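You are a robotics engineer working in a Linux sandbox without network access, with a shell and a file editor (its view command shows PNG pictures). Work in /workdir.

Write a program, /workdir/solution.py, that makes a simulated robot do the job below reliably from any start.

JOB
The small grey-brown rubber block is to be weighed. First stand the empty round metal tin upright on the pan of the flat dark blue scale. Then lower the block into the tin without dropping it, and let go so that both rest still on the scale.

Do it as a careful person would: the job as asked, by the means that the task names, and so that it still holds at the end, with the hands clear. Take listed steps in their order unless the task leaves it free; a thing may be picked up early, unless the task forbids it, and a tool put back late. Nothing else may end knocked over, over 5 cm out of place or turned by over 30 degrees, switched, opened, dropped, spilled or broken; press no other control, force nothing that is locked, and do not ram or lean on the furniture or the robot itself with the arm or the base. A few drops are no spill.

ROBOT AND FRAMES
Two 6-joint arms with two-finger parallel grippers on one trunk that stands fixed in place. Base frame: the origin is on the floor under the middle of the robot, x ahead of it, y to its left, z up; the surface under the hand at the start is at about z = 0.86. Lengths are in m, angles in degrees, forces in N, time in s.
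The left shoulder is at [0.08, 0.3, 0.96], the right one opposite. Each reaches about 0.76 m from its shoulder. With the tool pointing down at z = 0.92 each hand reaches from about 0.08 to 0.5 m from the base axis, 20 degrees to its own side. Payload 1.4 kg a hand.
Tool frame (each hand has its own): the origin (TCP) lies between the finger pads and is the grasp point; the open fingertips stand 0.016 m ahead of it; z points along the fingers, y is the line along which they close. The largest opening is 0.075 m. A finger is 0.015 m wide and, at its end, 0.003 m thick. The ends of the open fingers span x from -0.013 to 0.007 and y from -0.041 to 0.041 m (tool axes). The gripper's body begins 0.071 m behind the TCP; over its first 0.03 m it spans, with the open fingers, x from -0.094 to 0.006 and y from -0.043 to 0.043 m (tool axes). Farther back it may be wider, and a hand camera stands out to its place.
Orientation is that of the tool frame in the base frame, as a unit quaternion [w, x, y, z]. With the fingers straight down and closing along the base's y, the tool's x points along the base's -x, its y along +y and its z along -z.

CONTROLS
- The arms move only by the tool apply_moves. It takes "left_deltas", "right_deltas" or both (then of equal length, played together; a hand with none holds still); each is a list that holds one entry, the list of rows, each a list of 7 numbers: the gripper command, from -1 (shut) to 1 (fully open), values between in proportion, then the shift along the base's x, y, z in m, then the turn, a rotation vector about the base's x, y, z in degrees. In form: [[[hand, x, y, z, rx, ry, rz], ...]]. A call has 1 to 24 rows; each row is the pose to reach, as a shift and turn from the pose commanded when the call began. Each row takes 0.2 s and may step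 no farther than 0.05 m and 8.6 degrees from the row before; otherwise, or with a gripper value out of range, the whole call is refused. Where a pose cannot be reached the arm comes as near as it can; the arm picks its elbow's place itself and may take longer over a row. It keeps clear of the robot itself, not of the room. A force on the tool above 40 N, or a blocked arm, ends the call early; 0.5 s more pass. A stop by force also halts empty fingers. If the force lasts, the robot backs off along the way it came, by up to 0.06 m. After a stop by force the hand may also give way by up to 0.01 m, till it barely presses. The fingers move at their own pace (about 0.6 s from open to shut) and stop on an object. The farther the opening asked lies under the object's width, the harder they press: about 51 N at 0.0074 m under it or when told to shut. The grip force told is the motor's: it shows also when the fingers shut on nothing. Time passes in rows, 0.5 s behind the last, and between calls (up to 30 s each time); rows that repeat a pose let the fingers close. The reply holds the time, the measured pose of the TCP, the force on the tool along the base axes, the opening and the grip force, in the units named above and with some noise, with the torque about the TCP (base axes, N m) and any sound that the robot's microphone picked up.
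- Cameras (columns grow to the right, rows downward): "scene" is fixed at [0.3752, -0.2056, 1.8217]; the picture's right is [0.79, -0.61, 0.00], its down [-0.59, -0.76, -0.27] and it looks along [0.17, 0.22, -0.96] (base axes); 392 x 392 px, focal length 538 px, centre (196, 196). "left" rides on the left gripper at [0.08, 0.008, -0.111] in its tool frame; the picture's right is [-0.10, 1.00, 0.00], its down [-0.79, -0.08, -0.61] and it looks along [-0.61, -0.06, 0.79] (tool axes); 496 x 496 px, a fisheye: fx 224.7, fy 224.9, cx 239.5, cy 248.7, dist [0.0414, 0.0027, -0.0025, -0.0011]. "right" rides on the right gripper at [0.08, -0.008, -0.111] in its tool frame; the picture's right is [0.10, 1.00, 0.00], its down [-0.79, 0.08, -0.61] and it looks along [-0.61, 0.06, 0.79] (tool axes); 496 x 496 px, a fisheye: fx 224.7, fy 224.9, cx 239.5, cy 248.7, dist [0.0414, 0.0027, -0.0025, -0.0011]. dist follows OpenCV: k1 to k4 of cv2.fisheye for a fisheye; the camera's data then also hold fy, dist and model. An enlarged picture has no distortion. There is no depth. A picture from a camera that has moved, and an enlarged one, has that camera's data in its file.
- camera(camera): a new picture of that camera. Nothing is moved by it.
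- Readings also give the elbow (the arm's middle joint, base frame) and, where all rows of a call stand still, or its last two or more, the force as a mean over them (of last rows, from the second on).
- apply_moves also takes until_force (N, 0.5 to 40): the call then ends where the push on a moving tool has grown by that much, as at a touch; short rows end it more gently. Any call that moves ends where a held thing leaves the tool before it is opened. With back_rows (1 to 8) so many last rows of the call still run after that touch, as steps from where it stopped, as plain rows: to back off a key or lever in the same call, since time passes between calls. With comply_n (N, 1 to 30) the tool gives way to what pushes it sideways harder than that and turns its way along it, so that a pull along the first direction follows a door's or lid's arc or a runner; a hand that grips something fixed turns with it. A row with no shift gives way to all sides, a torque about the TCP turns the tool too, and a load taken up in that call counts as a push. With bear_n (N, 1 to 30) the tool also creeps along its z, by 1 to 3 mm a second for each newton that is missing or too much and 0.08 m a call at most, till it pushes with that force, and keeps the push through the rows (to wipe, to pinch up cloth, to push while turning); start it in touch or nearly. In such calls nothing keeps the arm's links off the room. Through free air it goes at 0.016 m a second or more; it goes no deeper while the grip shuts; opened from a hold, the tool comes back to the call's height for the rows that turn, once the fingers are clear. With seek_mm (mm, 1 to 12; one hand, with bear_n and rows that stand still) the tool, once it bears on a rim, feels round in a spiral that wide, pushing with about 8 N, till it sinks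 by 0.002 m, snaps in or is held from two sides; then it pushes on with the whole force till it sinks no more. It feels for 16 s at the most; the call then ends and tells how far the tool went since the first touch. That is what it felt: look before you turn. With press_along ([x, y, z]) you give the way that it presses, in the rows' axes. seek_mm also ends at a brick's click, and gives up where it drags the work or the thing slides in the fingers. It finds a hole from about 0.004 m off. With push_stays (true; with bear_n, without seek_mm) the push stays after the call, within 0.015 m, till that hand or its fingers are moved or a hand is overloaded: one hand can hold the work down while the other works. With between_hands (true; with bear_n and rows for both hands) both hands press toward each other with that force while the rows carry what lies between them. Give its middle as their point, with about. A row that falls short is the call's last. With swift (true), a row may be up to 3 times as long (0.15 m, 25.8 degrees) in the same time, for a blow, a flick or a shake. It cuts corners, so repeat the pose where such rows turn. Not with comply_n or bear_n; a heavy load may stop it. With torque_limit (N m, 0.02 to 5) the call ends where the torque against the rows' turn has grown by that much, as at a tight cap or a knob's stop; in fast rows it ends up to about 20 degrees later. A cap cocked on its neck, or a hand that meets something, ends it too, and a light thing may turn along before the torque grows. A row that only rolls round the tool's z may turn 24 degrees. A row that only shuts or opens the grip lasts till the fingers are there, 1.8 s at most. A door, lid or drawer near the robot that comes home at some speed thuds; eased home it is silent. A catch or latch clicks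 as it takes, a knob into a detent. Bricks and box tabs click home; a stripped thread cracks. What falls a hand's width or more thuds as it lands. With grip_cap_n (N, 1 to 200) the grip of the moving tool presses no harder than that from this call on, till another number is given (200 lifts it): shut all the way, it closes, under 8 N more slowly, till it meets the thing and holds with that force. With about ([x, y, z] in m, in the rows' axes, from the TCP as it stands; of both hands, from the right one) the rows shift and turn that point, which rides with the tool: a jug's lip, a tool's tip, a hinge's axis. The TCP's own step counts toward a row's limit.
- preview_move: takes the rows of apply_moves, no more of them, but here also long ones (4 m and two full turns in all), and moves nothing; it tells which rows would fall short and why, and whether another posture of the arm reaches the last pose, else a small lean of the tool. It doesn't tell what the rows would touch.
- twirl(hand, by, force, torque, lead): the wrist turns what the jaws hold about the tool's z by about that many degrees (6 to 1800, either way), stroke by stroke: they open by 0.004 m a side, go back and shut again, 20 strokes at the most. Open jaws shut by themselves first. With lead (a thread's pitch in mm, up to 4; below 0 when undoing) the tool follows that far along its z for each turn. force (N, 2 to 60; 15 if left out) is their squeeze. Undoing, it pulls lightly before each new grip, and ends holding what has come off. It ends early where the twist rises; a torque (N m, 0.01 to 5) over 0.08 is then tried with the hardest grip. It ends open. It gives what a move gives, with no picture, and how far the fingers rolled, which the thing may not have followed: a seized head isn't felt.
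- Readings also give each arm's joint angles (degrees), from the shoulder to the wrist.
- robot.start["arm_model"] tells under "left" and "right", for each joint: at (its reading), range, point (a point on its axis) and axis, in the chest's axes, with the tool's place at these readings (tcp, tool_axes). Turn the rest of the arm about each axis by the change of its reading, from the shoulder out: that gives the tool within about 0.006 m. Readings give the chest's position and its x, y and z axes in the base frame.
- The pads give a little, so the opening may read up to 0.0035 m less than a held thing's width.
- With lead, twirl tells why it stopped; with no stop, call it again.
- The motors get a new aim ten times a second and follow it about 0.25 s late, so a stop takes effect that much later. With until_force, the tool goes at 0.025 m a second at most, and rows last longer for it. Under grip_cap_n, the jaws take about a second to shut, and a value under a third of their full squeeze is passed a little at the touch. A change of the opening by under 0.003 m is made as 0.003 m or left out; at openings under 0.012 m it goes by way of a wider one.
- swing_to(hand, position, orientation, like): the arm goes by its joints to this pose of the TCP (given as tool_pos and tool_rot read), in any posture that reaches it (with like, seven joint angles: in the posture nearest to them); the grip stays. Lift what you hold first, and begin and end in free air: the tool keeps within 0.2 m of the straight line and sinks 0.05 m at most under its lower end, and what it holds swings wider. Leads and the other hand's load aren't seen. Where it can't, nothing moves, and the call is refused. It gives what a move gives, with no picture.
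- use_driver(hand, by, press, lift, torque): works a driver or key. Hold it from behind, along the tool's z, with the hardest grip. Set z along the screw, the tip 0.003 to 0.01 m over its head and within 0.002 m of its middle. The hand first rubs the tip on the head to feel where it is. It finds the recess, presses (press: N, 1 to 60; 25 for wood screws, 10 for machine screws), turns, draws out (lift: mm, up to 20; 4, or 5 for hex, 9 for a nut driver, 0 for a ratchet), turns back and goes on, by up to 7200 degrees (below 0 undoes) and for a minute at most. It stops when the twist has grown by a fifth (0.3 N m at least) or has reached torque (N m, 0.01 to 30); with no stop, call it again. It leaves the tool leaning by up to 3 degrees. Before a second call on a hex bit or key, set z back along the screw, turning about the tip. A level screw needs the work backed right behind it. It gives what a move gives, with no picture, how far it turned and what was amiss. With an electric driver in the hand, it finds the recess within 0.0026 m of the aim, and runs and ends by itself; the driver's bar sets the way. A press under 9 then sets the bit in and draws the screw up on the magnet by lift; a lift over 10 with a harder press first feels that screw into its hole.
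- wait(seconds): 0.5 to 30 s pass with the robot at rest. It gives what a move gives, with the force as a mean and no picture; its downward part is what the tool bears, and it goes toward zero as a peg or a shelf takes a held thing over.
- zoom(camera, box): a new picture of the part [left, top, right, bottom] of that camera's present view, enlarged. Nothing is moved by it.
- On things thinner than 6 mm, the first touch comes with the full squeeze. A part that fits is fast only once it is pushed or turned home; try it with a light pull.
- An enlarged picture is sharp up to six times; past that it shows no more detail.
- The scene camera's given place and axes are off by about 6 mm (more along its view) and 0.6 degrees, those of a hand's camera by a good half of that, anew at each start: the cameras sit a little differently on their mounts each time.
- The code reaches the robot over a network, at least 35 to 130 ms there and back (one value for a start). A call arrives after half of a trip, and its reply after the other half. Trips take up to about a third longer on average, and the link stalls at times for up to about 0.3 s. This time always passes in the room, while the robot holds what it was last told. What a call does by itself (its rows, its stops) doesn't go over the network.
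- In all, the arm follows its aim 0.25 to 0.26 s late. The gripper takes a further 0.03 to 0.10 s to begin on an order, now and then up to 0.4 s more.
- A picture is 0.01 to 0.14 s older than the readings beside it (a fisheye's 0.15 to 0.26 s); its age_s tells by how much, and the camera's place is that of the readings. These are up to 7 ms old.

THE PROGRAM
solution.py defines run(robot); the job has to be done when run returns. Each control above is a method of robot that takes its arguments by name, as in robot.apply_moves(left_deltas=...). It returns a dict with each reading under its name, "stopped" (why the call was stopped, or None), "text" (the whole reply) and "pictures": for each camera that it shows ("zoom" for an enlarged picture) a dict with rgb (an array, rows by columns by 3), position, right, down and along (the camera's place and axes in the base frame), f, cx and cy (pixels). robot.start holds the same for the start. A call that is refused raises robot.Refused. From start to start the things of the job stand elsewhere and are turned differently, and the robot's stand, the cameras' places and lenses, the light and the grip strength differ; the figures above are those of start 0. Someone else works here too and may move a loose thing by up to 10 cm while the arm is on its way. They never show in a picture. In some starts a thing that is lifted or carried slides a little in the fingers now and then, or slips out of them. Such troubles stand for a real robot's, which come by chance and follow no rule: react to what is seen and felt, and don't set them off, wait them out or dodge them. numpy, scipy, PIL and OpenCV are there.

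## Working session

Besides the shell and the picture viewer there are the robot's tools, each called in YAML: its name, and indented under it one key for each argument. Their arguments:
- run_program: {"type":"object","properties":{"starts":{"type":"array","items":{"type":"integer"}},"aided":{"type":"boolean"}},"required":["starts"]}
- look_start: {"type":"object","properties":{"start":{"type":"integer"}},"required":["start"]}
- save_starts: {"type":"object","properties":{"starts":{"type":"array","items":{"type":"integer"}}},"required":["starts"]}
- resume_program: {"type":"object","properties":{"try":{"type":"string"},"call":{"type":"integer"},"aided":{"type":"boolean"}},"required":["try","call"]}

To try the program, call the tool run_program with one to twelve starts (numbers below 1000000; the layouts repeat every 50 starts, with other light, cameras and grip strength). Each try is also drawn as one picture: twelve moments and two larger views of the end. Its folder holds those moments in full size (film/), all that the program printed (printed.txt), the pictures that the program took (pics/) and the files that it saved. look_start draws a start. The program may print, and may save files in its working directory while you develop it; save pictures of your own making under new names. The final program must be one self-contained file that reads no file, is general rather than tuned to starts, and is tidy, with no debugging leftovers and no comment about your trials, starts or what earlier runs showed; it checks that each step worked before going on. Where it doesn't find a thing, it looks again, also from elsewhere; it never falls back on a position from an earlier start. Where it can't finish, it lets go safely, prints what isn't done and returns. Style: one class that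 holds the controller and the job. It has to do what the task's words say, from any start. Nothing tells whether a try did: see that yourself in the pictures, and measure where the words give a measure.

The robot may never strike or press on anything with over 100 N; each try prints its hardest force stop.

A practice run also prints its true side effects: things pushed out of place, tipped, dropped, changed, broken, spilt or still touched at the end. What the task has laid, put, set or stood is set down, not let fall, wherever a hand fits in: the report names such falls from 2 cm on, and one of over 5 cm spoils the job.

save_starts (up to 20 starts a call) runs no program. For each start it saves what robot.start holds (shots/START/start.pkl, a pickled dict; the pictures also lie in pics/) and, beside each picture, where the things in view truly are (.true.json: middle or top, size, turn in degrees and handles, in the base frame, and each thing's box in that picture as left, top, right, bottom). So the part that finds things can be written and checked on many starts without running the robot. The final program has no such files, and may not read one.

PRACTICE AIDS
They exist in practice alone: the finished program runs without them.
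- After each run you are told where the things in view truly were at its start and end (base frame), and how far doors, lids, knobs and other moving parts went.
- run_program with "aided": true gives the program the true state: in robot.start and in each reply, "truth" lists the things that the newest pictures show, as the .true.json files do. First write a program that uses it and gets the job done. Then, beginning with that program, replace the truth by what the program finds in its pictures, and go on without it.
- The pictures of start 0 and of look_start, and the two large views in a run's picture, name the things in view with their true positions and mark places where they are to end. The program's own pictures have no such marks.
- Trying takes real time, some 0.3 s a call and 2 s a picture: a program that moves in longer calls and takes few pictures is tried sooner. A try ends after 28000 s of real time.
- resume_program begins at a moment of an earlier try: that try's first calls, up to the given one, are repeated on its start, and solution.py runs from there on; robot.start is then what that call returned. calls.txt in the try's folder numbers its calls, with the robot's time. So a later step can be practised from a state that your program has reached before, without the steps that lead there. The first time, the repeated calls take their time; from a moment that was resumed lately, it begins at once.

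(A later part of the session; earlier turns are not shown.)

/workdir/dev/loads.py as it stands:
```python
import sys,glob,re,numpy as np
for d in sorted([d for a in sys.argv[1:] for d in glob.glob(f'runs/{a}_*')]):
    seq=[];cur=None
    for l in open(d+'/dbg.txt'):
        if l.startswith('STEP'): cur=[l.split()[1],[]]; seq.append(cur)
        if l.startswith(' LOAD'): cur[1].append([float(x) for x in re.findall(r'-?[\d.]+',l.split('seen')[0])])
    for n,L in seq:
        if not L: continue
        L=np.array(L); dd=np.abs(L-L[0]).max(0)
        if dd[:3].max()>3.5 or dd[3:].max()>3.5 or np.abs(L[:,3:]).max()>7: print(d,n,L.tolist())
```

```bash
cd /workdir && grep -E 'fit .* block|SEEN block|STEP|SETBACK|SURVEY' runs/018_start76/dbg.txt | sed -n 5,34p | cut -c1-200; grep -oE 'block\[.*' runs/018_start76/dbg.txt | uniq | head -5; python dev/loads.py 018 | cut -c1-250
```

```text
STEP tin right c4.7 tilt30 lean6 final True goal[ 0.573 -0.056  0.882] sl26/31
SURVEY {'scale': ([0.58, -0.044, 0.871], 0, 0, 0.61, 0.022), 'tin': ([0.573, -0.052, 0.907], 0, 0, 0.71, 0.05), 'block': ([0.372, -0.243, 0.871], -91, 0, 0.53, 0.022)} {'tin': 48, 'block': 60}
STEP block right c3.0 tilt34 lean0 final True goal[ 0.573 -0.052  0.886] sl44/30
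     fit 14 block m0.19 sh1.00 su1.2 [ 4.9 -3.2 -3.6 -0.2 -0.1 -0.4]
     fit 14 block m0.06 sh1.00 su0.7 [-1.6 -4.9 -0.8  0.   0.  -1.2]
SETBACK the block is not where it was
SURVEY {'scale': ([0.58, -0.044, 0.871], 0, 0, 0.61, 0.022), 'tin': ([0.573, -0.052, 0.907], 0, 0, 0.71, 0.05), 'block': ([0.372, -0.243, 0.871], -91, 0, 0.53, 0.022)} {'tin': 48, 'block': 59}
STEP block right c4.0 tilt30 lean0 final True goal[ 0.573 -0.052  0.886] sl48/14
     fit 16 block m0.19 sh1.00 su1.1 [ 5.3 -2.1 -3.2 -0.3 -0.2 -0.2]
     fit 16 block m0.08 sh1.00 su3.4 [-25.  -11.2  -0.9   0.    0.    0.9]
SETBACK the block is not where it was
SURVEY {'scale': ([0.58, -0.044, 0.871], 0, 0, 0.61, 0.022), 'tin': ([0.573, -0.052, 0.907], 0, 0, 0.71, 0.05), 'block': ([0.372, -0.243, 0.871], -91, 0, 0.53, 0.022)} {'tin': 48, 'block': 60}
STEP block right c5.0 tilt34 lean0 final True goal[ 0.573 -0.052  0.886] sl44/30
     fit 18 block m0.16 sh1.00 su1.1 [ 4.9 -3.8 -3.1 -0.3 -0.1 -0.2]
     fit 18 block m0.05 sh1.00 su0.6 [-0.8 -4.9 -0.5  0.  -0.1  0.6]
SETBACK the block is not where it was
SURVEY {'scale': ([0.58, -0.044, 0.871], 0, 0, 0.61, 0.022), 'tin': ([0.573, -0.052, 0.907], 0, 0, 0.71, 0.05), 'block': ([0.372, -0.243, 0.871], -91, 0, 0.53, 0.022)} {'tin': 48, 'block': 60}
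STEP block right c5.6 tilt38 lean0 final True goal[ 0.573 -0.052  0.886] sl39/45
     fit 20 block m0.18 sh1.00 su1.4 [ 5.  -4.2 -4.3 -0.2 -0.1 -1. ]
     fit 20 block m0.05 sh1.00 su0.1 [-0.2  0.4  0.4  0.   0.   0.3]
SETBACK the block is not where it was
SURVEY {'scale': ([0.58, -0.044, 0.871], 0, 0, 0.61, 0.022), 'tin': ([0.573, -0.052, 0.907], 0, 0, 0.71, 0.05), 'block': ([0.372, -0.243, 0.871], -91, 0, 0.53, 0.022)} {'tin': 48, 'block': 60}
STEP block right c6.5 tilt30 lean0 final True goal[ 0.573 -0.052  0.886] sl48/14
     fit 22 block m0.18 sh1.00 su1.1 [ 5.1 -3.5 -2.9 -0.2 -0.2 -0.8]
     fit 22 block m0.05 sh1.00 su0.7 [-1.4 -5.5 -0.4  0.1 -0.   0.5]
SETBACK the block is not where it was
SURVEY {'scale': ([0.58, -0.044, 0.871], 0, 0, 0.61, 0.022), 'tin': ([0.573, -0.052, 0.907], 0, 0, 0.71, 0.05), 'block': ([0.372, -0.243, 0.871], -91, 0, 0.53, 0.022)} {'tin': 48, 'block': 60}
STEP block left c6.8 tilt46 lean0 final False goal[ 0.4  -0.19  0.86] sl5/42
     fit 24 block m0.07 sh1.00 su3.5 [-24.   -1.1   6.4  -0.2   0.    3.8]
     fit 24 block m0.17 sh1.00 su4.1 [-31.1  10.2   0.2  -0.2  -0.    1.1]
block[0.374, -0.249, 0.871]t0f0.86
block[0.447, -0.258, 0.871]t0f0.86
block[0.448, -0.258, 0.871]t0f0.86
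block[0.446, -0.258, 0.903]t1f0.892
block[0.572, -0.062, 0.97]t2f0.958
runs/018_start81 tin [[-0.9, -2.7, -1.8, -1.4, 0.5, -0.0], [0.2, -4.9, -8.9, -5.6, 6.8, -0.1]]
```

```bash
cd /workdir && ls && wc -l src/*.py && cat build.sh && cat src/a_geom.py
```

```text
build.sh
dev
m0.png
m1.png
m2.png
mont.py
old
pics
runs
shots
solution.py
src
start0
v.png
v2.png
  158 src/a_geom.py
  296 src/b_vision.py
   80 src/c_arm.py
  148 src/d_plan.py
  409 src/e_ctl.py
 1091 total
#!/bin/bash
cd /workdir
python - "$@" <<'PY'
import sys,glob
s='\n\n\n'.join(open(f).read().strip('\n') for f in sorted(glob.glob('src/*.py')))+'\n'
for f in sys.argv[1:]: s+=open(f).read()
open('solution.py','w').write(s); compile(s,'solution.py','exec')
PY
"""Weigh the rubber block: stand the tin on the scale's pan, then lower the block into it.

Poses are 4 x 4 matrices in the base frame; most helpers also take stacks of them.
A thing's own frame has its origin in the middle of its foot and z upward.
"""
from types import SimpleNamespace

import cv2
import numpy as np
from scipy.ndimage import maximum_filter1d, uniform_filter1d
from scipy.spatial import ConvexHull
from scipy.spatial.transform import Rotation

ARMS = ("left", "right")
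BENCH = 0.86
TIN_FLOOR = 0.004
PAN_MIDDLE, PAN_SIZE = np.array([0.018, 0.0]), np.array([0.19, 0.216])
DISPLAY_MIDDLE = np.array([-0.1, 0.0])
FULL_OPENING = 0.075
FINGER_TIP = 0.016


# ---------------------------------------------------------------- geometry

def unit(v):
    return v / np.maximum(np.linalg.norm(v, axis=-1, keepdims=True), 1e-12)


def shift(x=0.0, y=0.0, z=0.0):
    place = np.stack(np.broadcast_arrays(x, y, z), -1)
    pose = np.tile(np.eye(4), place.shape[:-1] + (1, 1))
    pose[..., :3, 3] = place
    return pose


def turn(axis, degrees):
    """A turn about the axis 0, 1 or 2."""
    angle, i, j = np.radians(degrees), (axis + 1) % 3, (axis + 2) % 3
    pose = np.tile(np.eye(4), np.shape(angle) + (1, 1))
    pose[..., i, i] = pose[..., j, j] = np.cos(angle)
    pose[..., j, i], pose[..., i, j] = np.sin(angle), -np.sin(angle)
    return pose


def nudged(pose, twist):
    """The pose shifted by twist[:3] and turned about its own origin by twist[3:] (radians)."""
    out = pose.copy()
    out[:3, :3] = Rotation.from_rotvec(twist[3:]).as_matrix() @ pose[:3, :3]
    out[:3, 3] += twist[:3]
    return out


def twist_between(start, end):
    spin = Rotation.from_matrix(end[:3, :3] @ start[:3, :3].T).as_rotvec()
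    return np.r_[end[:3, 3] - start[:3, 3], spin]


def carried(pose, points):
    return points @ np.swapaxes(pose[..., :3, :3], -1, -2) + pose[..., None, :3, 3]


def yaw_of(pose):
    return np.degrees(np.arctan2(pose[..., 1, 0], pose[..., 0, 0]))


def lean_of(pose):
    return np.degrees(np.arccos(np.clip(pose[2, 2], -1, 1)))


def hand_axes(tilt, lean=0.0):
    """Fingers down, then tilted forward about their closing line, then leant to the left."""
    return turn(0, lean) @ turn(1, 180 - np.asarray(tilt, float))


def lifted(pose, height):
    return shift(z=height) @ pose


# ---------------------------------------------------------------- shapes

def slab(name, size, corner, layers):
    """A shape with round corners; layers lists (height, inset) along its side."""
    arc = np.radians(np.linspace(0, 90, 13))
    surface = [[sx * (size[0] / 2 - corner + (corner - inset) * np.cos(a)),
                sy * (size[1] / 2 - corner + (corner - inset) * np.sin(a)), z]
               for sx in (1, -1) for sy in (1, -1) for z, inset in layers for a in arc]
    return SimpleNamespace(name=name, size=np.array(size), corner=corner, surface=np.array(surface))


def rubber(width, height, radius=0.007):
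    low = [(radius * (1 - np.sin(a)), radius * (1 - np.cos(a))) for a in np.radians(np.linspace(0, 90, 5))]
    return slab("block", [0.078, width, height], radius, low + [(height - z, inset) for z, inset in low])


SCALE = slab("scale", [0.27, 0.24, 0.022], 0.018, [(0.018, 0.001), (0.022, 0.001)])
TIN = slab("tin", [0.11, 0.11, 0.05], 0.055, [(0.0, 0.005), (0.05, 0.0)])
TIN_TAPER = 5.5
BLOCK, BLOCK_ON_EDGE = rubber(0.052, 0.022), rubber(0.022, 0.052)
FINGERS = SimpleNamespace(name="fingers")

# A finger's outline as its hand's camera sees it: tool x, distance from the pad's face, tool z.
FINGER = np.array([[-26.6, 0, -15], [-19.9, 0, -4], [-13.7, 0, 4], [-6.6, 0, 12], [6.6, -0.6, 12],
                   [7, 2.2, 12], [4.3, 6.6, 0], [4.3, 8.9, -12], [4.3, 14.1, -24], [4.3, 18.2, -34]]) / 1000
FINGER_ROOT = np.array([[7, 0, -60], [7, 30, -50], [-94, 0, -45], [-94, 30, -45], [-60, 0, -35]]) / 1000


def finger_points(points, opening, side):
    return (points + [0, opening / 2, 0]) * [1, side, 1]


def hand_balls(opening):
    """Balls (tool x, y, z and radius) that stand for a hand; the first four are the fingers' ends."""
    finger = np.array([[0, 2, 12, 3], [-4, 3, 0, 5], [-10, 5, -15, 9], [-20, 10, -35, 16], [-70, 10, -52, 20]]) / 1000
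    body = np.array([[0, 35, -80, 28], [0, -35, -80, 28], [-70, 35, -85, 28], [-70, -35, -85, 28],
                     [90, 0, -118, 22], [45, 0, -130, 15], [-44, 0, -166, 45]]) / 1000
    fingers = [(ball + [0, opening / 2, 0, 0]) * [1, side, 1, 1] for ball in finger for side in (1, -1)]
    return np.vstack([fingers, body])


def gap(thing, points, level=False):
    """How far points lie outside a thing or, with level, outside its outline as seen from above."""
    shape, local = thing.shape, (points - thing.pose[:3, 3]) @ thing.pose[:3, :3]
    beyond = np.abs(local[..., :2]) - shape.size[:2] / 2 + shape.corner
    aside = np.linalg.norm(np.maximum(beyond, 0), axis=-1) + np.minimum(beyond.max(-1), 0) - shape.corner
    if level:
        return aside
    above = local[..., 2] - shape.size[2]
    return np.hypot(np.maximum(aside, 0), np.maximum(above, 0)) + np.minimum(np.maximum(aside, above), 0)


def others(things, *names):
    return [thing for name, thing in things.items() if name not in names]


def middle_of(thing):
    return carried(thing.pose, np.array([[0, 0, thing.shape.size[2] / 2]]))[0]


def resting(shape, pose, things):
    """The pose that a level thing takes there: on the bench, on the scale, across its edge, in the tin or on its rim."""
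    tin, scale = things.get("tin"), things.get("scale")
    pose = lifted(pose, BENCH - pose[2, 3])
    if shape is SCALE or scale is None:
        return pose
    place, surface = pose[:3, 3], carried(pose, shape.surface)
    inside = -gap(tin, place, level=True) if tin and shape.name == "block" else -1
    if inside > -0.003:
        return lifted(pose, tin.pose[2, 3] - BENCH + (TIN_FLOOR if inside > 0.022 else TIN.size[2]))
    if gap(scale, place, level=True) < 0:
        return lifted(pose, SCALE.size[2])
    overlap = -gap(scale, surface, level=True).min()
    if overlap < -0.1 * shape.size[2]:
        return pose
    away = unit(gap(scale, place + 1e-3 * np.eye(3), level=True) - gap(scale, place, level=True))
    across = np.ptp(surface @ away)
    sine = SCALE.size[2] / max(across - 0.009 - 0.7 * overlap, 0.6 * across, 0.03)
    pose = nudged(pose, np.r_[-0.8 * shape.size[2] * sine * away, np.arcsin(sine) * np.cross([0, 0, 1], away)])
    return lifted(pose, BENCH - carried(pose, shape.surface)[:, 2].min())
```

```bash
cd /workdir && cat src/b_vision.py
```

```text
# ---------------------------------------------------------------- pictures

DIRECTIONS = 16
ZENITH = np.array([0, 0, 10.0])
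LIES = {"scale": [SCALE], "tin": [TIN], "block": [BLOCK, BLOCK_ON_EDGE]}
LEAST_MATCH = {"scale": 0.3, "tin": 0.5, "block": 0.38}
LEAST_CLOSE_MATCH = {"scale": 0.3, "tin": 0.45, "block": 0.3}
TINTS = {"scale": (-1.0, -0.15), "tin": (-0.25, 0.04), "block": (0.02, 0.35)}


def redness(rgb):
    """Log of red over blue: its differences don't depend on exposure or colour cast."""
    return np.log((rgb[..., 0] + 12) / (rgb[..., 2] + 12))


def make_view(picture):
    pose = np.eye(4)
    axes = np.transpose([picture["right"], picture["down"], picture["along"]])
    pose[:3, :3], pose[:3, 3] = Rotation.from_matrix(axes).as_matrix(), picture["position"]
    rgb = picture["rgb"].astype(np.float32)
    view = SimpleNamespace(pose=pose, rgb=rgb, edges={},
                           focal=np.array([picture["f"], picture.get("fy", picture["f"])]),
                           centre=np.array([picture["cx"], picture["cy"]]) - 0.5,
                           dist=picture["dist"] if picture.get("model") == "fisheye" else None)
    view.free = np.zeros(rgb.shape[:2], np.uint8)
    view.free[3:-3, 3:-3] = 1
    if view.dist is not None:
        lit = cv2.GaussianBlur(rgb.max(2), (0, 0), 2) > 12
        rows, columns = np.indices(rgb.shape[:2])
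        inner = np.hypot(columns - view.centre[0], rows - view.centre[1]) < 0.45 * len(rgb)
        view.free &= cv2.erode((lit | inner).astype(np.uint8), np.ones((13, 13), np.uint8))
    return view


def project(view, points):
    local = (points - view.pose[:3, 3]) @ view.pose[:3, :3]
    if view.dist is None:
        return view.centre + view.focal * local[..., :2] / np.maximum(local[..., 2:], 1e-3)
    aside = np.maximum(np.hypot(local[..., 0], local[..., 1]), 1e-9)
    angle = np.arctan2(aside, local[..., 2])
    bent = np.minimum(angle, 1.7)
    bent = angle * (1 + sum(k * bent ** (2 * i + 2) for i, k in enumerate(view.dist)))
    return view.centre + view.focal * local[..., :2] * (bent / aside)[..., None]


def sample(image, pixels):
    grid = np.atleast_3d(pixels if pixels.ndim == 3 else pixels[None]).astype(np.float32)
    values = cv2.remap(image, grid[..., 0], grid[..., 1], cv2.INTER_LINEAR)
    return values if pixels.ndim == 3 else values[0]


def cover(view, points, margin=3):
    """A mask of the pixels that the convex body through these points hides."""
    mask = np.zeros_like(view.free)
    border = silhouette(points, view.pose[:3, 3], 60)[0]
    polygon = np.clip(project(view, border), -2000, 2000).round().astype(np.int32)
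    cv2.fillPoly(mask, [polygon], 1)
    cv2.polylines(mask, [polygon], True, 1, 2 * margin)
    return mask


def edge_maps(view, kind):
    """For each outward direction, how much each pixel looks like an edge of this kind of thing."""
    if kind not in view.edges:
        level = cv2.GaussianBlur(view.rgb, (0, 0), 7) + 12

        def slopes(mix, blur):
            smooth = cv2.GaussianBlur(view.rgb, (0, 0), blur)
            return [cv2.Sobel(smooth, cv2.CV_32F, i, 1 - i, scale=0.125) / level @ np.float32(mix) for i in (1, 0)]

        def soft(value, half):
            value = np.maximum(value, 0)
            return value / (value + half)

        (bx, by), (rx, ry) = slopes([0.3, 0.4, 0.3], 0.7), slopes([1, 0, -1], 1.3)
        maps = []
        for angle in np.arange(DIRECTIONS) * 2 * np.pi / DIRECTIONS:
            c, s = float(np.cos(angle)), float(np.sin(angle))
            step, askew = c * bx + s * by, 0.6 * np.abs(c * by - s * bx) + 0.004
            tint = c * rx + s * ry
            tint = np.sign(tint) * np.maximum(np.abs(tint) - 0.5 * np.abs(c * ry - s * rx), 0)
            if kind == "scale":
                maps.append(soft(tint - 0.005, 0.04))
            elif kind == "block":
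                by_tint = soft(-tint - 0.002, 0.012) * (0.5 + 0.7 * soft(np.abs(step) - askew, 0.03))
                maps.append(np.maximum(by_tint, soft(step - askew - 0.03, 0.2)))
            elif kind == "tin":
                maps.append(soft(np.abs(step) - askew, 0.025))
            else:
                maps.append(soft(step - askew, 0.08))
        view.edges[kind] = np.array(maps)
    return view.edges[kind]


def widened(maps, radius):
    kernel = cv2.getStructuringElement(cv2.MORPH_ELLIPSE, (2 * radius + 1,) * 2)
    return np.array([cv2.GaussianBlur(cv2.dilate(m, kernel), (0, 0), 0.7 * radius) for m in maps])


def direction_index(normals):
    angle = np.arctan2(normals[:, 1], normals[:, 0])
    return np.round(angle * DIRECTIONS / (2 * np.pi)).astype(int) % DIRECTIONS


def spaced(line, eye, count):
    """Points and tangents along a line, evenly spaced as seen from the eye."""
    run = np.r_[0, np.cumsum(np.linalg.norm(np.diff(unit(line - eye), axis=0), axis=1))]
    marks = (np.arange(count) + 0.5) / count * run[-1]
    before, after = (np.stack([np.interp(marks + d * run[-1], run, axis) for axis in line.T], 1)
                     for d in (-1e-3, 1e-3))
    return (before + after) / 2, unit(after - before)


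def silhouette(points, eye, count):
    """The outline of a convex body, running clockwise in the picture."""
    rays = unit(points - eye)
    hull = ConvexHull(np.vstack([rays, np.zeros(3)]), qhull_options="QJ")
    border = np.setdiff1d(hull.simplices[(hull.simplices == len(rays)).any(1)], len(rays))
    ahead = unit(rays[border].mean(0))
    right = unit(np.cross(ahead, [0.3, 0.5, 0.1]))
    order = border[np.argsort(np.arctan2(rays[border] @ np.cross(ahead, right), rays[border] @ right))]
    return spaced(points[np.r_[order, order[0]]], eye, count)


def contour(shape, eye):
    """Edge points and tangents of a shape, in its own frame, for an eye in that frame."""
    if shape is FINGERS:
        parts = [spaced(finger_points(FINGER, FULL_OPENING, side)[::side], eye, 50) for side in (1, -1)]
        return tuple(np.vstack(part) for part in zip(*parts))
    points, tangents = silhouette(shape.surface, eye, 200 if shape is SCALE else 100)
    if shape is TIN:
        angle = np.linspace(2 * np.pi, 0, 97)
        rim = np.c_[(TIN.corner - 0.0006) * np.c_[np.cos(angle), np.sin(angle)], np.full(97, TIN.size[2])]
        rim_points, rim_tangents = spaced(rim, eye, 120)
        wall = points[:, 2] < TIN.size[2] - 0.004
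        points, tangents = np.vstack([rim_points, points[wall][::2]]), np.vstack([rim_tangents, tangents[wall][::2]])
    return points, tangents


def drawn(view, shape, pose, modes):
    """A thing's edge in the picture: pixels, outward normals and their motion under each mode."""
    points, tangents = contour(shape, carried(np.linalg.inv(pose), view.pose[None, :3, 3])[0])
    points = carried(pose, points)
    pixels = project(view, points)
    along = unit(project(view, points + 1e-4 * tangents @ pose[:3, :3].T) - pixels)
    motion = np.stack([project(view, points + 1e-2 * (m[:3] + np.cross(m[3:], points - pose[:3, 3]))) - pixels
                       for m in modes], -1) / 1e-2
    return pixels, np.c_[along[:, 1], -along[:, 0]], motion


def looked_up(maps, index, pixels):
    """Bilinear values of maps[index[i]] at pixels[i, ...]."""
    _, height, width = maps.shape
    grid = np.clip(pixels, 0, [width - 1, height - 1])
    grid[..., 1] += index[:, None] * height
    return sample(maps.reshape(-1, width), grid)


def refine(view, shape, guess, modes, amounts, free):
    """Pull a thing's edge onto the nearest edges in the picture."""
    maps = edge_maps(view, shape.name)
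    for reach in (6, 5, 4, 3, 2, 2):
        pixels, normals, motion = drawn(view, shape, nudged(guess, amounts @ modes), modes)
        steps = np.arange(-reach, reach + 0.1, 0.5)
        lines = pixels[:, None] + steps[:, None] * normals[:, None]
        strength = looked_up(maps, direction_index(normals), lines)
        best = steps[(strength * np.exp(-0.5 * (steps / reach) ** 2)).argmax(1)]
        peak = strength ** 4 * (np.abs(steps - best[:, None]) < 1.6)
        offset = peak @ steps / (peak.sum(1) + 1e-12)
        shown = sample(free, pixels) > 0
        found = shown * peak.max(1) ** 0.25
        slope = np.einsum("nd,ndk->nk", normals, motion)
        change = np.zeros(len(modes))
        for _ in range(5):
            weight = 0.5 * found / (1 + ((offset - slope @ change) / (0.35 * reach)) ** 2)
            firmness = slope.T @ (slope * weight[:, None]) + np.eye(len(modes))
            change = np.linalg.solve(firmness, slope.T @ (weight * offset) - amounts)
        amounts = amounts + change
    match = (found * np.exp(-0.5 * (offset - slope @ change) ** 2)).sum() / max(shown.sum(), 0.3 * len(shown))
    return SimpleNamespace(shape=shape, pose=nudged(guess, amounts @ modes), match=match, shown=shown.mean(),
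                           surprise=np.linalg.norm(amounts))


def fit(view, shape, guess, modes, hidden=0):
    """Find a thing near a guess. Each mode is a twist by which the guess may well be off."""
    modes = np.asarray(modes, float)
    free = view.free * (1 - hidden)
    pixels, normals, motion = drawn(view, shape, guess, modes)
    index = direction_index(normals)
    spread = np.median(np.linalg.norm(motion, axis=(1, 2)))
    rng = np.random.default_rng(0)
    trials = np.vstack([np.zeros(len(modes)), 1.4 * rng.standard_normal((3000, len(modes)))])
    for radius in (int(np.clip(spread / 4, 2, 7)), 2, 1):
        maps = np.where(free, widened(edge_maps(view, shape.name), radius), np.float32(0.2))
        score = looked_up(maps, index, pixels[:, None] + np.swapaxes(motion @ trials.T, 1, 2)).mean(0)
        score -= 0.002 * (trials ** 2).sum(1)
        leaders = trials[np.argsort(-score)[:60]]
        scatter = np.minimum(0.5, 1.2 * radius / np.maximum(np.abs(motion).max(1).mean(0), 1e-6))
        trials = np.repeat(leaders, 40, 0) + scatter * rng.standard_normal((2400, len(modes)))
    starts = [np.zeros(len(modes))]
    for leader in leaders:
        if len(starts) < 5 and all(np.abs(motion @ (leader - s)).mean() > 2 for s in starts):
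            starts.append(leader)
    fits = [refine(view, shape, guess, modes, s, free) for s in starts]
    return max(fits, key=lambda f: f.match - 0.003 * f.surprise ** 2)


def loose(shifts, degrees, axes=np.eye(3), lever=np.zeros(3)):
    """Modes for shifts along and turns about three axes; the lever leads from their pivot to the thing."""
    scales = np.r_[shifts, np.radians(degrees)]
    modes = (scales[:, None] * np.kron(np.eye(2), axes[:3, :3].T))[scales > 0]
    modes[:, :3] += np.cross(modes[:, 3:], lever)
    return modes


def plan_view(view, height, pitch):
    """The work area at one height, redrawn as seen from straight above."""
    x, y = np.meshgrid(np.arange(0.2, 0.95, pitch), np.arange(-0.55, 0.55, pitch))
    pixels = project(view, np.dstack([x, y, np.full(x.shape, height)]))
    free = cv2.erode(sample(view.free, pixels), np.ones((5, 5), np.uint8))
    return SimpleNamespace(x=x, y=y, free=free, rgb=sample(view.rgb, pixels), edges={})


def patch(view, pose, half_size, height):
    """The colours on a level rectangle of a thing."""
    x, y = np.meshgrid(*(np.linspace(-h, h, 15) for h in half_size))
    return sample(view.rgb, project(view, carried(pose, np.c_[x.ravel(), y.ravel(), np.full(x.size, height)])))


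def tint(view, thing):
    """How much redder a thing is than most of the work area. Of the tin, only what lies near its wall counts."""
    plan, shape = plan_view(view, BENCH, 0.01), thing.shape
    usual = redness(plan.rgb)[(plan.free > 0) & (plan.x > 0.45)]
    part = 0.85 if shape is TIN else 0.55
    ring = silhouette(shape.surface, ZENITH, 100)[0] * [part, part, 0] + [0, 0, shape.size[2]]
    own = redness(sample(view.rgb, project(view, carried(thing.pose, ring))))
    return np.median(own) - np.percentile(usual, 60)


def candidates(view, shape, count):
    """The likeliest poses of a thing on the bench, by the outline of its top."""
    pitch = 0.004 if shape is SCALE else 0.002
    plan = plan_view(view, BENCH + shape.size[2], pitch)
    maps = widened(edge_maps(plan, shape.name) * plan.free, 1)
    pad = int(shape.size[0] / pitch)
    maps = np.pad(maps, ((0, 0), (pad, pad), (pad, pad)))
    points, tangents = silhouette(shape.surface, ZENITH, 48)
    yaws = {"scale": np.arange(-90, 90, 3), "tin": [0], "block": np.arange(-90, 90, 7.5)}[shape.name]
    height, width = plan.x.shape
    scores = np.zeros((len(yaws), height, width), np.float32)
    for score, yaw in zip(scores, yaws):
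        offsets = np.round(carried(turn(2, yaw), points) / pitch).astype(int) + pad
        normals = carried(turn(2, yaw + 90), tangents)
        for (i, j, _), k in zip(offsets, direction_index(normals)):
            score += maps[k, j:j + height, i:i + width]
    best, poses = scores.max(0), []
    for _ in range(count):
        at = np.unravel_index(best.argmax(), best.shape)
        poses.append(shift(plan.x[at], plan.y[at], BENCH) @ turn(2, yaws[scores[:, at[0], at[1]].argmax()]))
        best[np.hypot(plan.x - plan.x[at], plan.y - plan.y[at]) < 0.02] = 0
    return poses


def search(view, name, things):
    """The best sighting of the scale, the tin or the block anywhere in a view, or None."""
    eye, sightings = view.pose[:3, 3], []
    for shape in LIES[name]:
        for pose in candidates(view, shape, 1 if shape is SCALE else 3):
            top = pose[:3, 3] + [0, 0, shape.size[2]]
            for rise in (0, SCALE.size[2], SCALE.size[2] + TIN.size[2]):
                guess = resting(shape, shift(*(eye - top) * rise / (eye[2] - top[2])) @ pose, things)
                if abs(guess[2, 3] - BENCH - rise) < 0.016:
                    lean = 4 if lean_of(guess) > 1 else 0
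                    seen = fit(view, shape, guess, loose([0.004, 0.004, 0.003], [lean, lean, 3 * (shape is not TIN)]))
                    seen.pose[2, 3] = guess[2, 3]
                    sightings.append(seen)
    low, high = TINTS[name]
    sightings = [seen for seen in sightings if seen.match > LEAST_MATCH[name] and low < tint(view, seen) < high]
    return max(sightings, key=lambda seen: seen.match, default=None)


def empty_places(view, name, things, front):
    """Poses with room for this thing on the bare bench, which reaches at least to x = front."""
    pitch = 0.004
    plan = plan_view(view, BENCH, pitch)
    ground = np.dstack([plan.x, plan.y, np.full(plan.x.shape, BENCH)])
    smooth = np.log(cv2.GaussianBlur(plan.rgb, (0, 0), 1) + 12)
    steps = cv2.morphologyEx(smooth, cv2.MORPH_GRADIENT, np.ones((3, 3), np.uint8)).max(2)
    bare = ((steps < 0.12) & (plan.free > 0) | (gap(things[name], ground, level=True) < 0.025)) & (plan.x > front)
    for other in others(things, name):
        bare &= gap(other, ground, level=True) > 0.008
    labels = cv2.connectedComponents(bare.astype(np.uint8), connectivity=4)[1]
    bench = labels == np.bincount(labels[bare], minlength=1).argmax()
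    room = cv2.distanceTransform((bench & bare).astype(np.uint8), cv2.DIST_L2, 5) * pitch
    places = ground[::5, ::5][room[::5, ::5] > (0.058 if name == "tin" else 0.046)]
    return shift(*places[(places[:, 0] < 0.66) & (np.abs(places[:, 1]) < 0.22)].T)
```

```bash
cd /workdir && cat src/c_arm.py src/d_plan.py
```

```text
# ---------------------------------------------------------------- arms

SAG = np.array([-0.006, 0.0, -0.013])  # where the soft joints leave the tool, from the aim of the motors
TIPPING_GAIN = 0.016  # the reach that can be counted on from tipping a held block up


def make_arm(name, model, chest):
    """An arm's link lengths and limits, and the errors of its readings (none known yet)."""
    point, axis = np.array(model["point"]) + chest, np.array(model["axis"])
    wrist = point[6] + axis[6] * ((point[5] - point[6]) @ axis[6])
    upper, fore = point[3] - point[1], point[4] - point[3]
    bend = np.degrees(np.arccos(unit(upper) @ unit(fore)))
    return SimpleNamespace(
        name=name, side=1 if name == "left" else -1, base=point[0, :2], height=point[1, 2],
        shoulder=np.linalg.norm(point[1, :2] - point[0, :2]),
        upper=np.linalg.norm(upper), fore=np.linalg.norm(fore), neck=np.linalg.norm(wrist - point[4]),
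        wrist=(wrist - chest - model["tcp"]) @ np.array(model["tool_axes"]).T,
        straight=model["at"][3] - bend, limits=np.array(model["range"]),
        error=np.eye(4), mount=np.zeros(3), command=None, opening=FULL_OPENING, load=None,
        parked=False, calibrated=False, troubled=False, failures=[])


def bearing(arm, pose):
    return np.degrees(np.arctan2(pose[..., 1, 3] - arm.base[1], pose[..., 0, 3] - arm.base[0]))


def distance(arm, pose):
    return np.linalg.norm(pose[..., :2, 3] - arm.base, axis=-1)


def corrected(arm, pose, inverse=False):
    """The true pose for a read one, or the inverse. The error turns with the arm's first joint."""
    swing = turn(2, bearing(arm, pose))[..., :3, :3]
    spin = arm.error[:3, :3].T if inverse else arm.error[:3, :3]
    out = pose.copy()
    out[..., :3, :3] = swing @ spin @ np.swapaxes(swing, -1, -2) @ pose[..., :3, :3]
    out[..., :3, 3] += swing @ arm.error[:3, 3] * (-1 if inverse else 1)
    return out


def slack(arm, pose):
    """How far inside its limits the arm is at a true pose, in m (a degree counts as 2 mm)."""
    pose = corrected(arm, pose, inverse=True)
    wrist = carried(pose, arm.wrist[None])[..., 0, :] - np.r_[arm.base, arm.height]
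    axes = turn(2, -np.degrees(np.arctan2(wrist[..., 1], wrist[..., 0])))[..., :3, :3] @ pose[..., :3, :3]
    pitch, yaw = np.arctan2(axes[..., 0, 2], axes[..., 2, 2]) % (2 * np.pi), np.arcsin(axes[..., 1, 2])
    roll = np.arctan2(axes[..., 1, 0], axes[..., 1, 1])
    out = np.hypot(wrist[..., 0], wrist[..., 1]) - SAG[0] - arm.shoulder - arm.neck * np.sin(pitch)
    up = wrist[..., 2] - SAG[2] - arm.neck * np.cos(pitch)
    span = np.hypot(out, up)
    bend = np.arccos(np.clip((span ** 2 - arm.upper ** 2 - arm.fore ** 2) / (2 * arm.upper * arm.fore), -1, 1))
    raised = np.arctan2(out, up) - np.arctan2(arm.fore * np.sin(bend), arm.upper + arm.fore * np.cos(bend))
    wrist_pitch = np.degrees(pitch - raised - bend) - arm.straight
    spare = np.min([arm.limits[4, 1] - np.abs(wrist_pitch), 75 - np.degrees(np.abs(yaw)),
                    arm.limits[6, 1] - 5 - np.degrees(np.abs(roll))], 0)
    return np.min([arm.upper + arm.fore - span, span - 0.2, 0.002 * spare], 0)


def within_reach(arm, pose, margin=0.004):
    """The pose, drawn in toward the arm's base as far as it takes to reach it. A held block is first tipped up a little."""
    x, y = unit(arm.base - pose[:2, 3])
    tips = np.arange(0, 7, 0.5) if arm.load and arm.load.shape is not TIN else [0]
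    tipped = [nudged(pose, np.radians([0, 0, 0, -y * tip, x * tip, 0])) for tip in tips]
    steps = np.arange(0, 0.15, 0.001)
    poses = np.concatenate([tipped, shift(steps * x, steps * y) @ tipped[-1]])
    return poses[np.argmax(np.minimum(slack(arm, poses), margin))]


def arc(arm, start, end, parts):
    """Poses between two, going round the arm's base and never rolling the hand through its back."""
    def polar(pose):
        axes = turn(2, -bearing(arm, pose)) @ pose @ hand_axes(0).T
        return np.r_[bearing(arm, pose), distance(arm, pose), pose[2, 3],
                     Rotation.from_matrix(axes[:3, :3]).as_rotvec()]

    values = polar(start) + np.multiply.outer(parts, polar(end) - polar(start))
    return np.array([shift(*arm.base) @ turn(2, v[0]) @ nudged(shift(v[1], 0, v[2]) @ hand_axes(0), np.r_[0, 0, 0, v[3:]])
                     for v in values])


# ---------------------------------------------------------------- planning

RELAY_COST = 2.0


def tin_grip(side, tilt):
    """The tin's side wall between the fingers. A hand that leans outward reaches farther; the tin gives way to it."""
    wall, spins = shift(0, -0.0535 * side, 0.041), np.arange(0, 360, 10)
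    picks = [(spin, wall @ hand_axes(tilt, lean * side), ((lean - TIN_TAPER) / 16) ** 2)
             for spin in spins for lean in (TIN_TAPER, 14, 22, 30, 38)]
    return SimpleNamespace(hold=picks[0][1], picks=picks, spins=spins, tilt=tilt, cost=((tilt - 30) / 28) ** 2,
                           opening=0.044, width=0.004)


def block_grip(shape, tilt):
    """The block's long sides between the fingers. They may close in off its middle, or askew, and it gives way."""
    tips = shift(np.interp(tilt, [0, 20, 30, 38, 46], [-0.01, 0.002, 0.007, 0.012, 0.015]), 0,
                 max(np.interp(tilt, [30, 46], [0.007, 0.009]), shape.size[2] - 0.025))
    hold, spins = tips @ hand_axes(tilt) @ shift(z=-FINGER_TIP), np.array([0, 180])
    picks = [(spin, shift(y=aside) @ hold, (aside / 0.005) ** 2)
             for spin in spins for aside in (0, 0.004, -0.004, 0.008, -0.008)]
    picks += [(spin + skew, shift(-0.0001 * tilt) @ hold, 1 + (skew / 12) ** 2)
              for spin in spins for skew in (12, -12, 23, -23)]
    return SimpleNamespace(hold=hold, picks=picks, spins=spins, tilt=tilt, cost=((tilt - 22) / 40) ** 2,
                           opening=min(FULL_OPENING, shape.size[1] + 0.03), width=shape.size[1])


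def grips(shape):
    """Ways to hold a shape. Each has the tool's pose while holding, and picks: turn, tool's pose and cost."""
    if shape is TIN:
        return [tin_grip(side, tilt) for side in (1, -1) for tilt in (20, 30, 38, 45, 50)]
    return [block_grip(shape, tilt) for tilt in (0, 10, 20, 25, 30, 34, 38, 42, 46)]


def tightness(tilt):
    """The cost of going into the tin with the fingers tilted so."""
    return np.interp(tilt, [-10, 0, 10, 20, 25, 30, 34, 38, 46, 55], [4, 1, 0.3, 0, 0.2, 0.7, 1.5, 2.8, 6, 16])


def clearance(tools, balls, obstacles):
    """The least gap between a hand at these poses and the bench or the obstacles."""
    centres = carried(tools, balls[:, :3])
    gaps = [(centres[..., 4:, 2] - BENCH - balls[4:, 3]).min(-1)]
    return np.min(gaps + [(gap(thing, centres) - balls[:, 3]).min(-1) for thing in obstacles], 0)


def strain(arm, tools, opening, obstacles, rise=0.0):
    """The cost of tool poses that must also be reached so much higher: infinite where they can't be taken."""
    cost = np.full(tools.shape[:-2], np.inf)
    askew = (yaw_of(tools @ hand_axes(0) @ turn(2, 90)) - 90 - bearing(arm, tools) + 180) % 360 - 180
    likely = (np.abs(askew) < 115) & (distance(arm, tools) < 0.72)
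    tools = tools[likely]
    spare = np.minimum(slack(arm, tools), slack(arm, lifted(tools, rise)) + TIPPING_GAIN) if rise else slack(arm, tools)
    room = clearance(tools, hand_balls(opening), obstacles)
    soft = (askew[likely] / 80) ** 2 + 2.5 * np.maximum(1 - spare / 0.03, 0) ** 2 + 2 * np.maximum(1 - room / 0.018, 0) ** 2
    cost[likely] = np.where((spare > 0.002) & (room > 0), soft, np.inf)
    return cost


def best_picks(arm, way, poses, obstacles):
    """For each pose of a thing, the cost, the turn and the tool's pose of the best way to close in on it."""
    spins, tools, extra = map(np.array, zip(*way.picks))
    grasps = turn(2, spins) @ tools
    cost = strain(arm, poses[:, None] @ grasps, way.opening, obstacles) + extra
    return cost.min(1) + way.cost, spins[cost.argmin(1)], grasps[cost.argmin(1)]


def best_spins(arm, way, places, spins, obstacles, rise=0.0):
    """For each place, the cost and the pose with which a thing held so is best set down there."""
    cost = strain(arm, places[:, None] @ turn(2, spins) @ way.hold, way.opening, obstacles, rise)
    return cost.min(1), places @ turn(2, spins[cost.argmin(1)])


def into_tin(arm, way, tins, scale):
    cost, goals = best_spins(arm, way, lifted(tins, TIN_FLOOR), np.arange(0, 360, 5), [scale], TIN.size[2] + 0.004)
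    return cost + tightness(way.tilt), goals


def fetches(arms, thing, obstacles, bare):
    """For each arm and grip, what it costs to get a thing into it: at once, or by a stop on the bare bench."""
    options = []
    for arm in arms:
        for way in grips(thing.shape):
            (cost,), (spin,), (grasp,) = best_picks(arm, way, thing.pose[None], obstacles)
            cost += sum(0.5 + (tilt == way.tilt) for name, tilt in arm.failures if name == thing.shape.name)
            options.append(SimpleNamespace(arm=arm, way=way, spin=spin, grasp=grasp, pick=cost, cost=cost, stop=None))
    if len(bare):
        if thing.shape is not TIN:
            bare = (bare[:, None] @ turn(2, np.arange(0, 180, 15))).reshape(-1, 4, 4)
        able = [option for option in options if np.isfinite(option.pick)] or options[:1]
        legs = [best_spins(option.arm, option.way, bare, option.way.spins, obstacles) for option in able]
        there = np.array([option.pick + cost for option, (cost, _) in zip(able, legs)])
        trip = RELAY_COST + np.linalg.norm(bare[:, :2, 3] - thing.pose[:2, 3], axis=1)
        for option in options:
            if option.pick > there.min() + RELAY_COST:
                cost = there.min(0) + trip + best_picks(option.arm, option.way, bare, obstacles)[0]
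                place = cost.argmin()
                if cost[place] < option.pick:
                    first = there[:, place].argmin()
                    option.cost, option.stop = cost[place], (able[first], legs[first][1][place])
    return options


def pan_places(arms, things, bare):
    """Places for the tin on the pan, and their cost: best near its middle, and in reach with the block."""
    scale, block, half = things["scale"], things["block"], PAN_SIZE / 2 - TIN.corner
    offsets = np.stack(np.meshgrid(*(np.linspace(-h, h, 11) for h in half + 0.003)), -1).reshape(-1, 2)
    places = shift(*carried(scale.pose, np.c_[PAN_MIDDLE + offsets, np.full(len(offsets), SCALE.size[2])]).T)
    cost = (offsets ** 2).sum(1) / 0.029 ** 2 + 2 * (np.abs(offsets) > half - 0.004).sum(1)
    if not is_in_tin(things):
        later = [min(option.cost, 15) + into_tin(option.arm, option.way, shift(0.005) @ places, scale)[0]
                 for option in fetches(arms, block, [scale], bare["block"])]
        cost += np.minimum(np.min(later, 0), 40)
        cost[gap(block, places[:, :3, 3], level=True) < TIN.corner + 0.005] = np.inf
    return places, cost


def plan_step(name, arms, things, bare):
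    """The next pick and placement: to the goal or, where that is too hard at once, to a stop on the way."""
    obstacles = others(things, name, *["block"] * is_in_tin(things))
    options = fetches(arms, things[name], obstacles, bare[name])
    if name == "tin":
        places, place_cost = pan_places(arms, things, bare)
        ends = [best_spins(option.arm, option.way, places, option.way.spins, obstacles) for option in options]
    else:
        tin, place_cost = shift(*things["tin"].pose[:3, 3])[None], 0
        ends = [into_tin(option.arm, option.way, tin, things["scale"]) for option in options]
    total = np.array([option.cost + cost + place_cost for option, (cost, _) in zip(options, ends)])
    if not np.isfinite(total.min()):
        return None
    best, place = np.unravel_index(total.argmin(), total.shape)
    option, goal = options[best].stop or (options[best], ends[best][1][place])
    return SimpleNamespace(name=name, arm=option.arm, way=option.way, spin=option.spin, grasp=option.grasp,
                           goal=goal, final=options[best].stop is None, cost=total.min())


def off_middle(scale, pose):
    """How far a pose lies from the middle of the pan, along the scale's sides."""
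    return np.abs((np.linalg.inv(scale.pose) @ pose)[:2, 3] - PAN_MIDDLE)


def is_on_pan(things):
    tin = things["tin"]
    return lean_of(tin.pose) < 6 and np.all(off_middle(things["scale"], tin.pose) < PAN_SIZE / 2 - TIN.corner + 0.01)


def is_in_tin(things):
    return bool(gap(things["tin"], middle_of(things["block"]), level=True) < -0.025)
```

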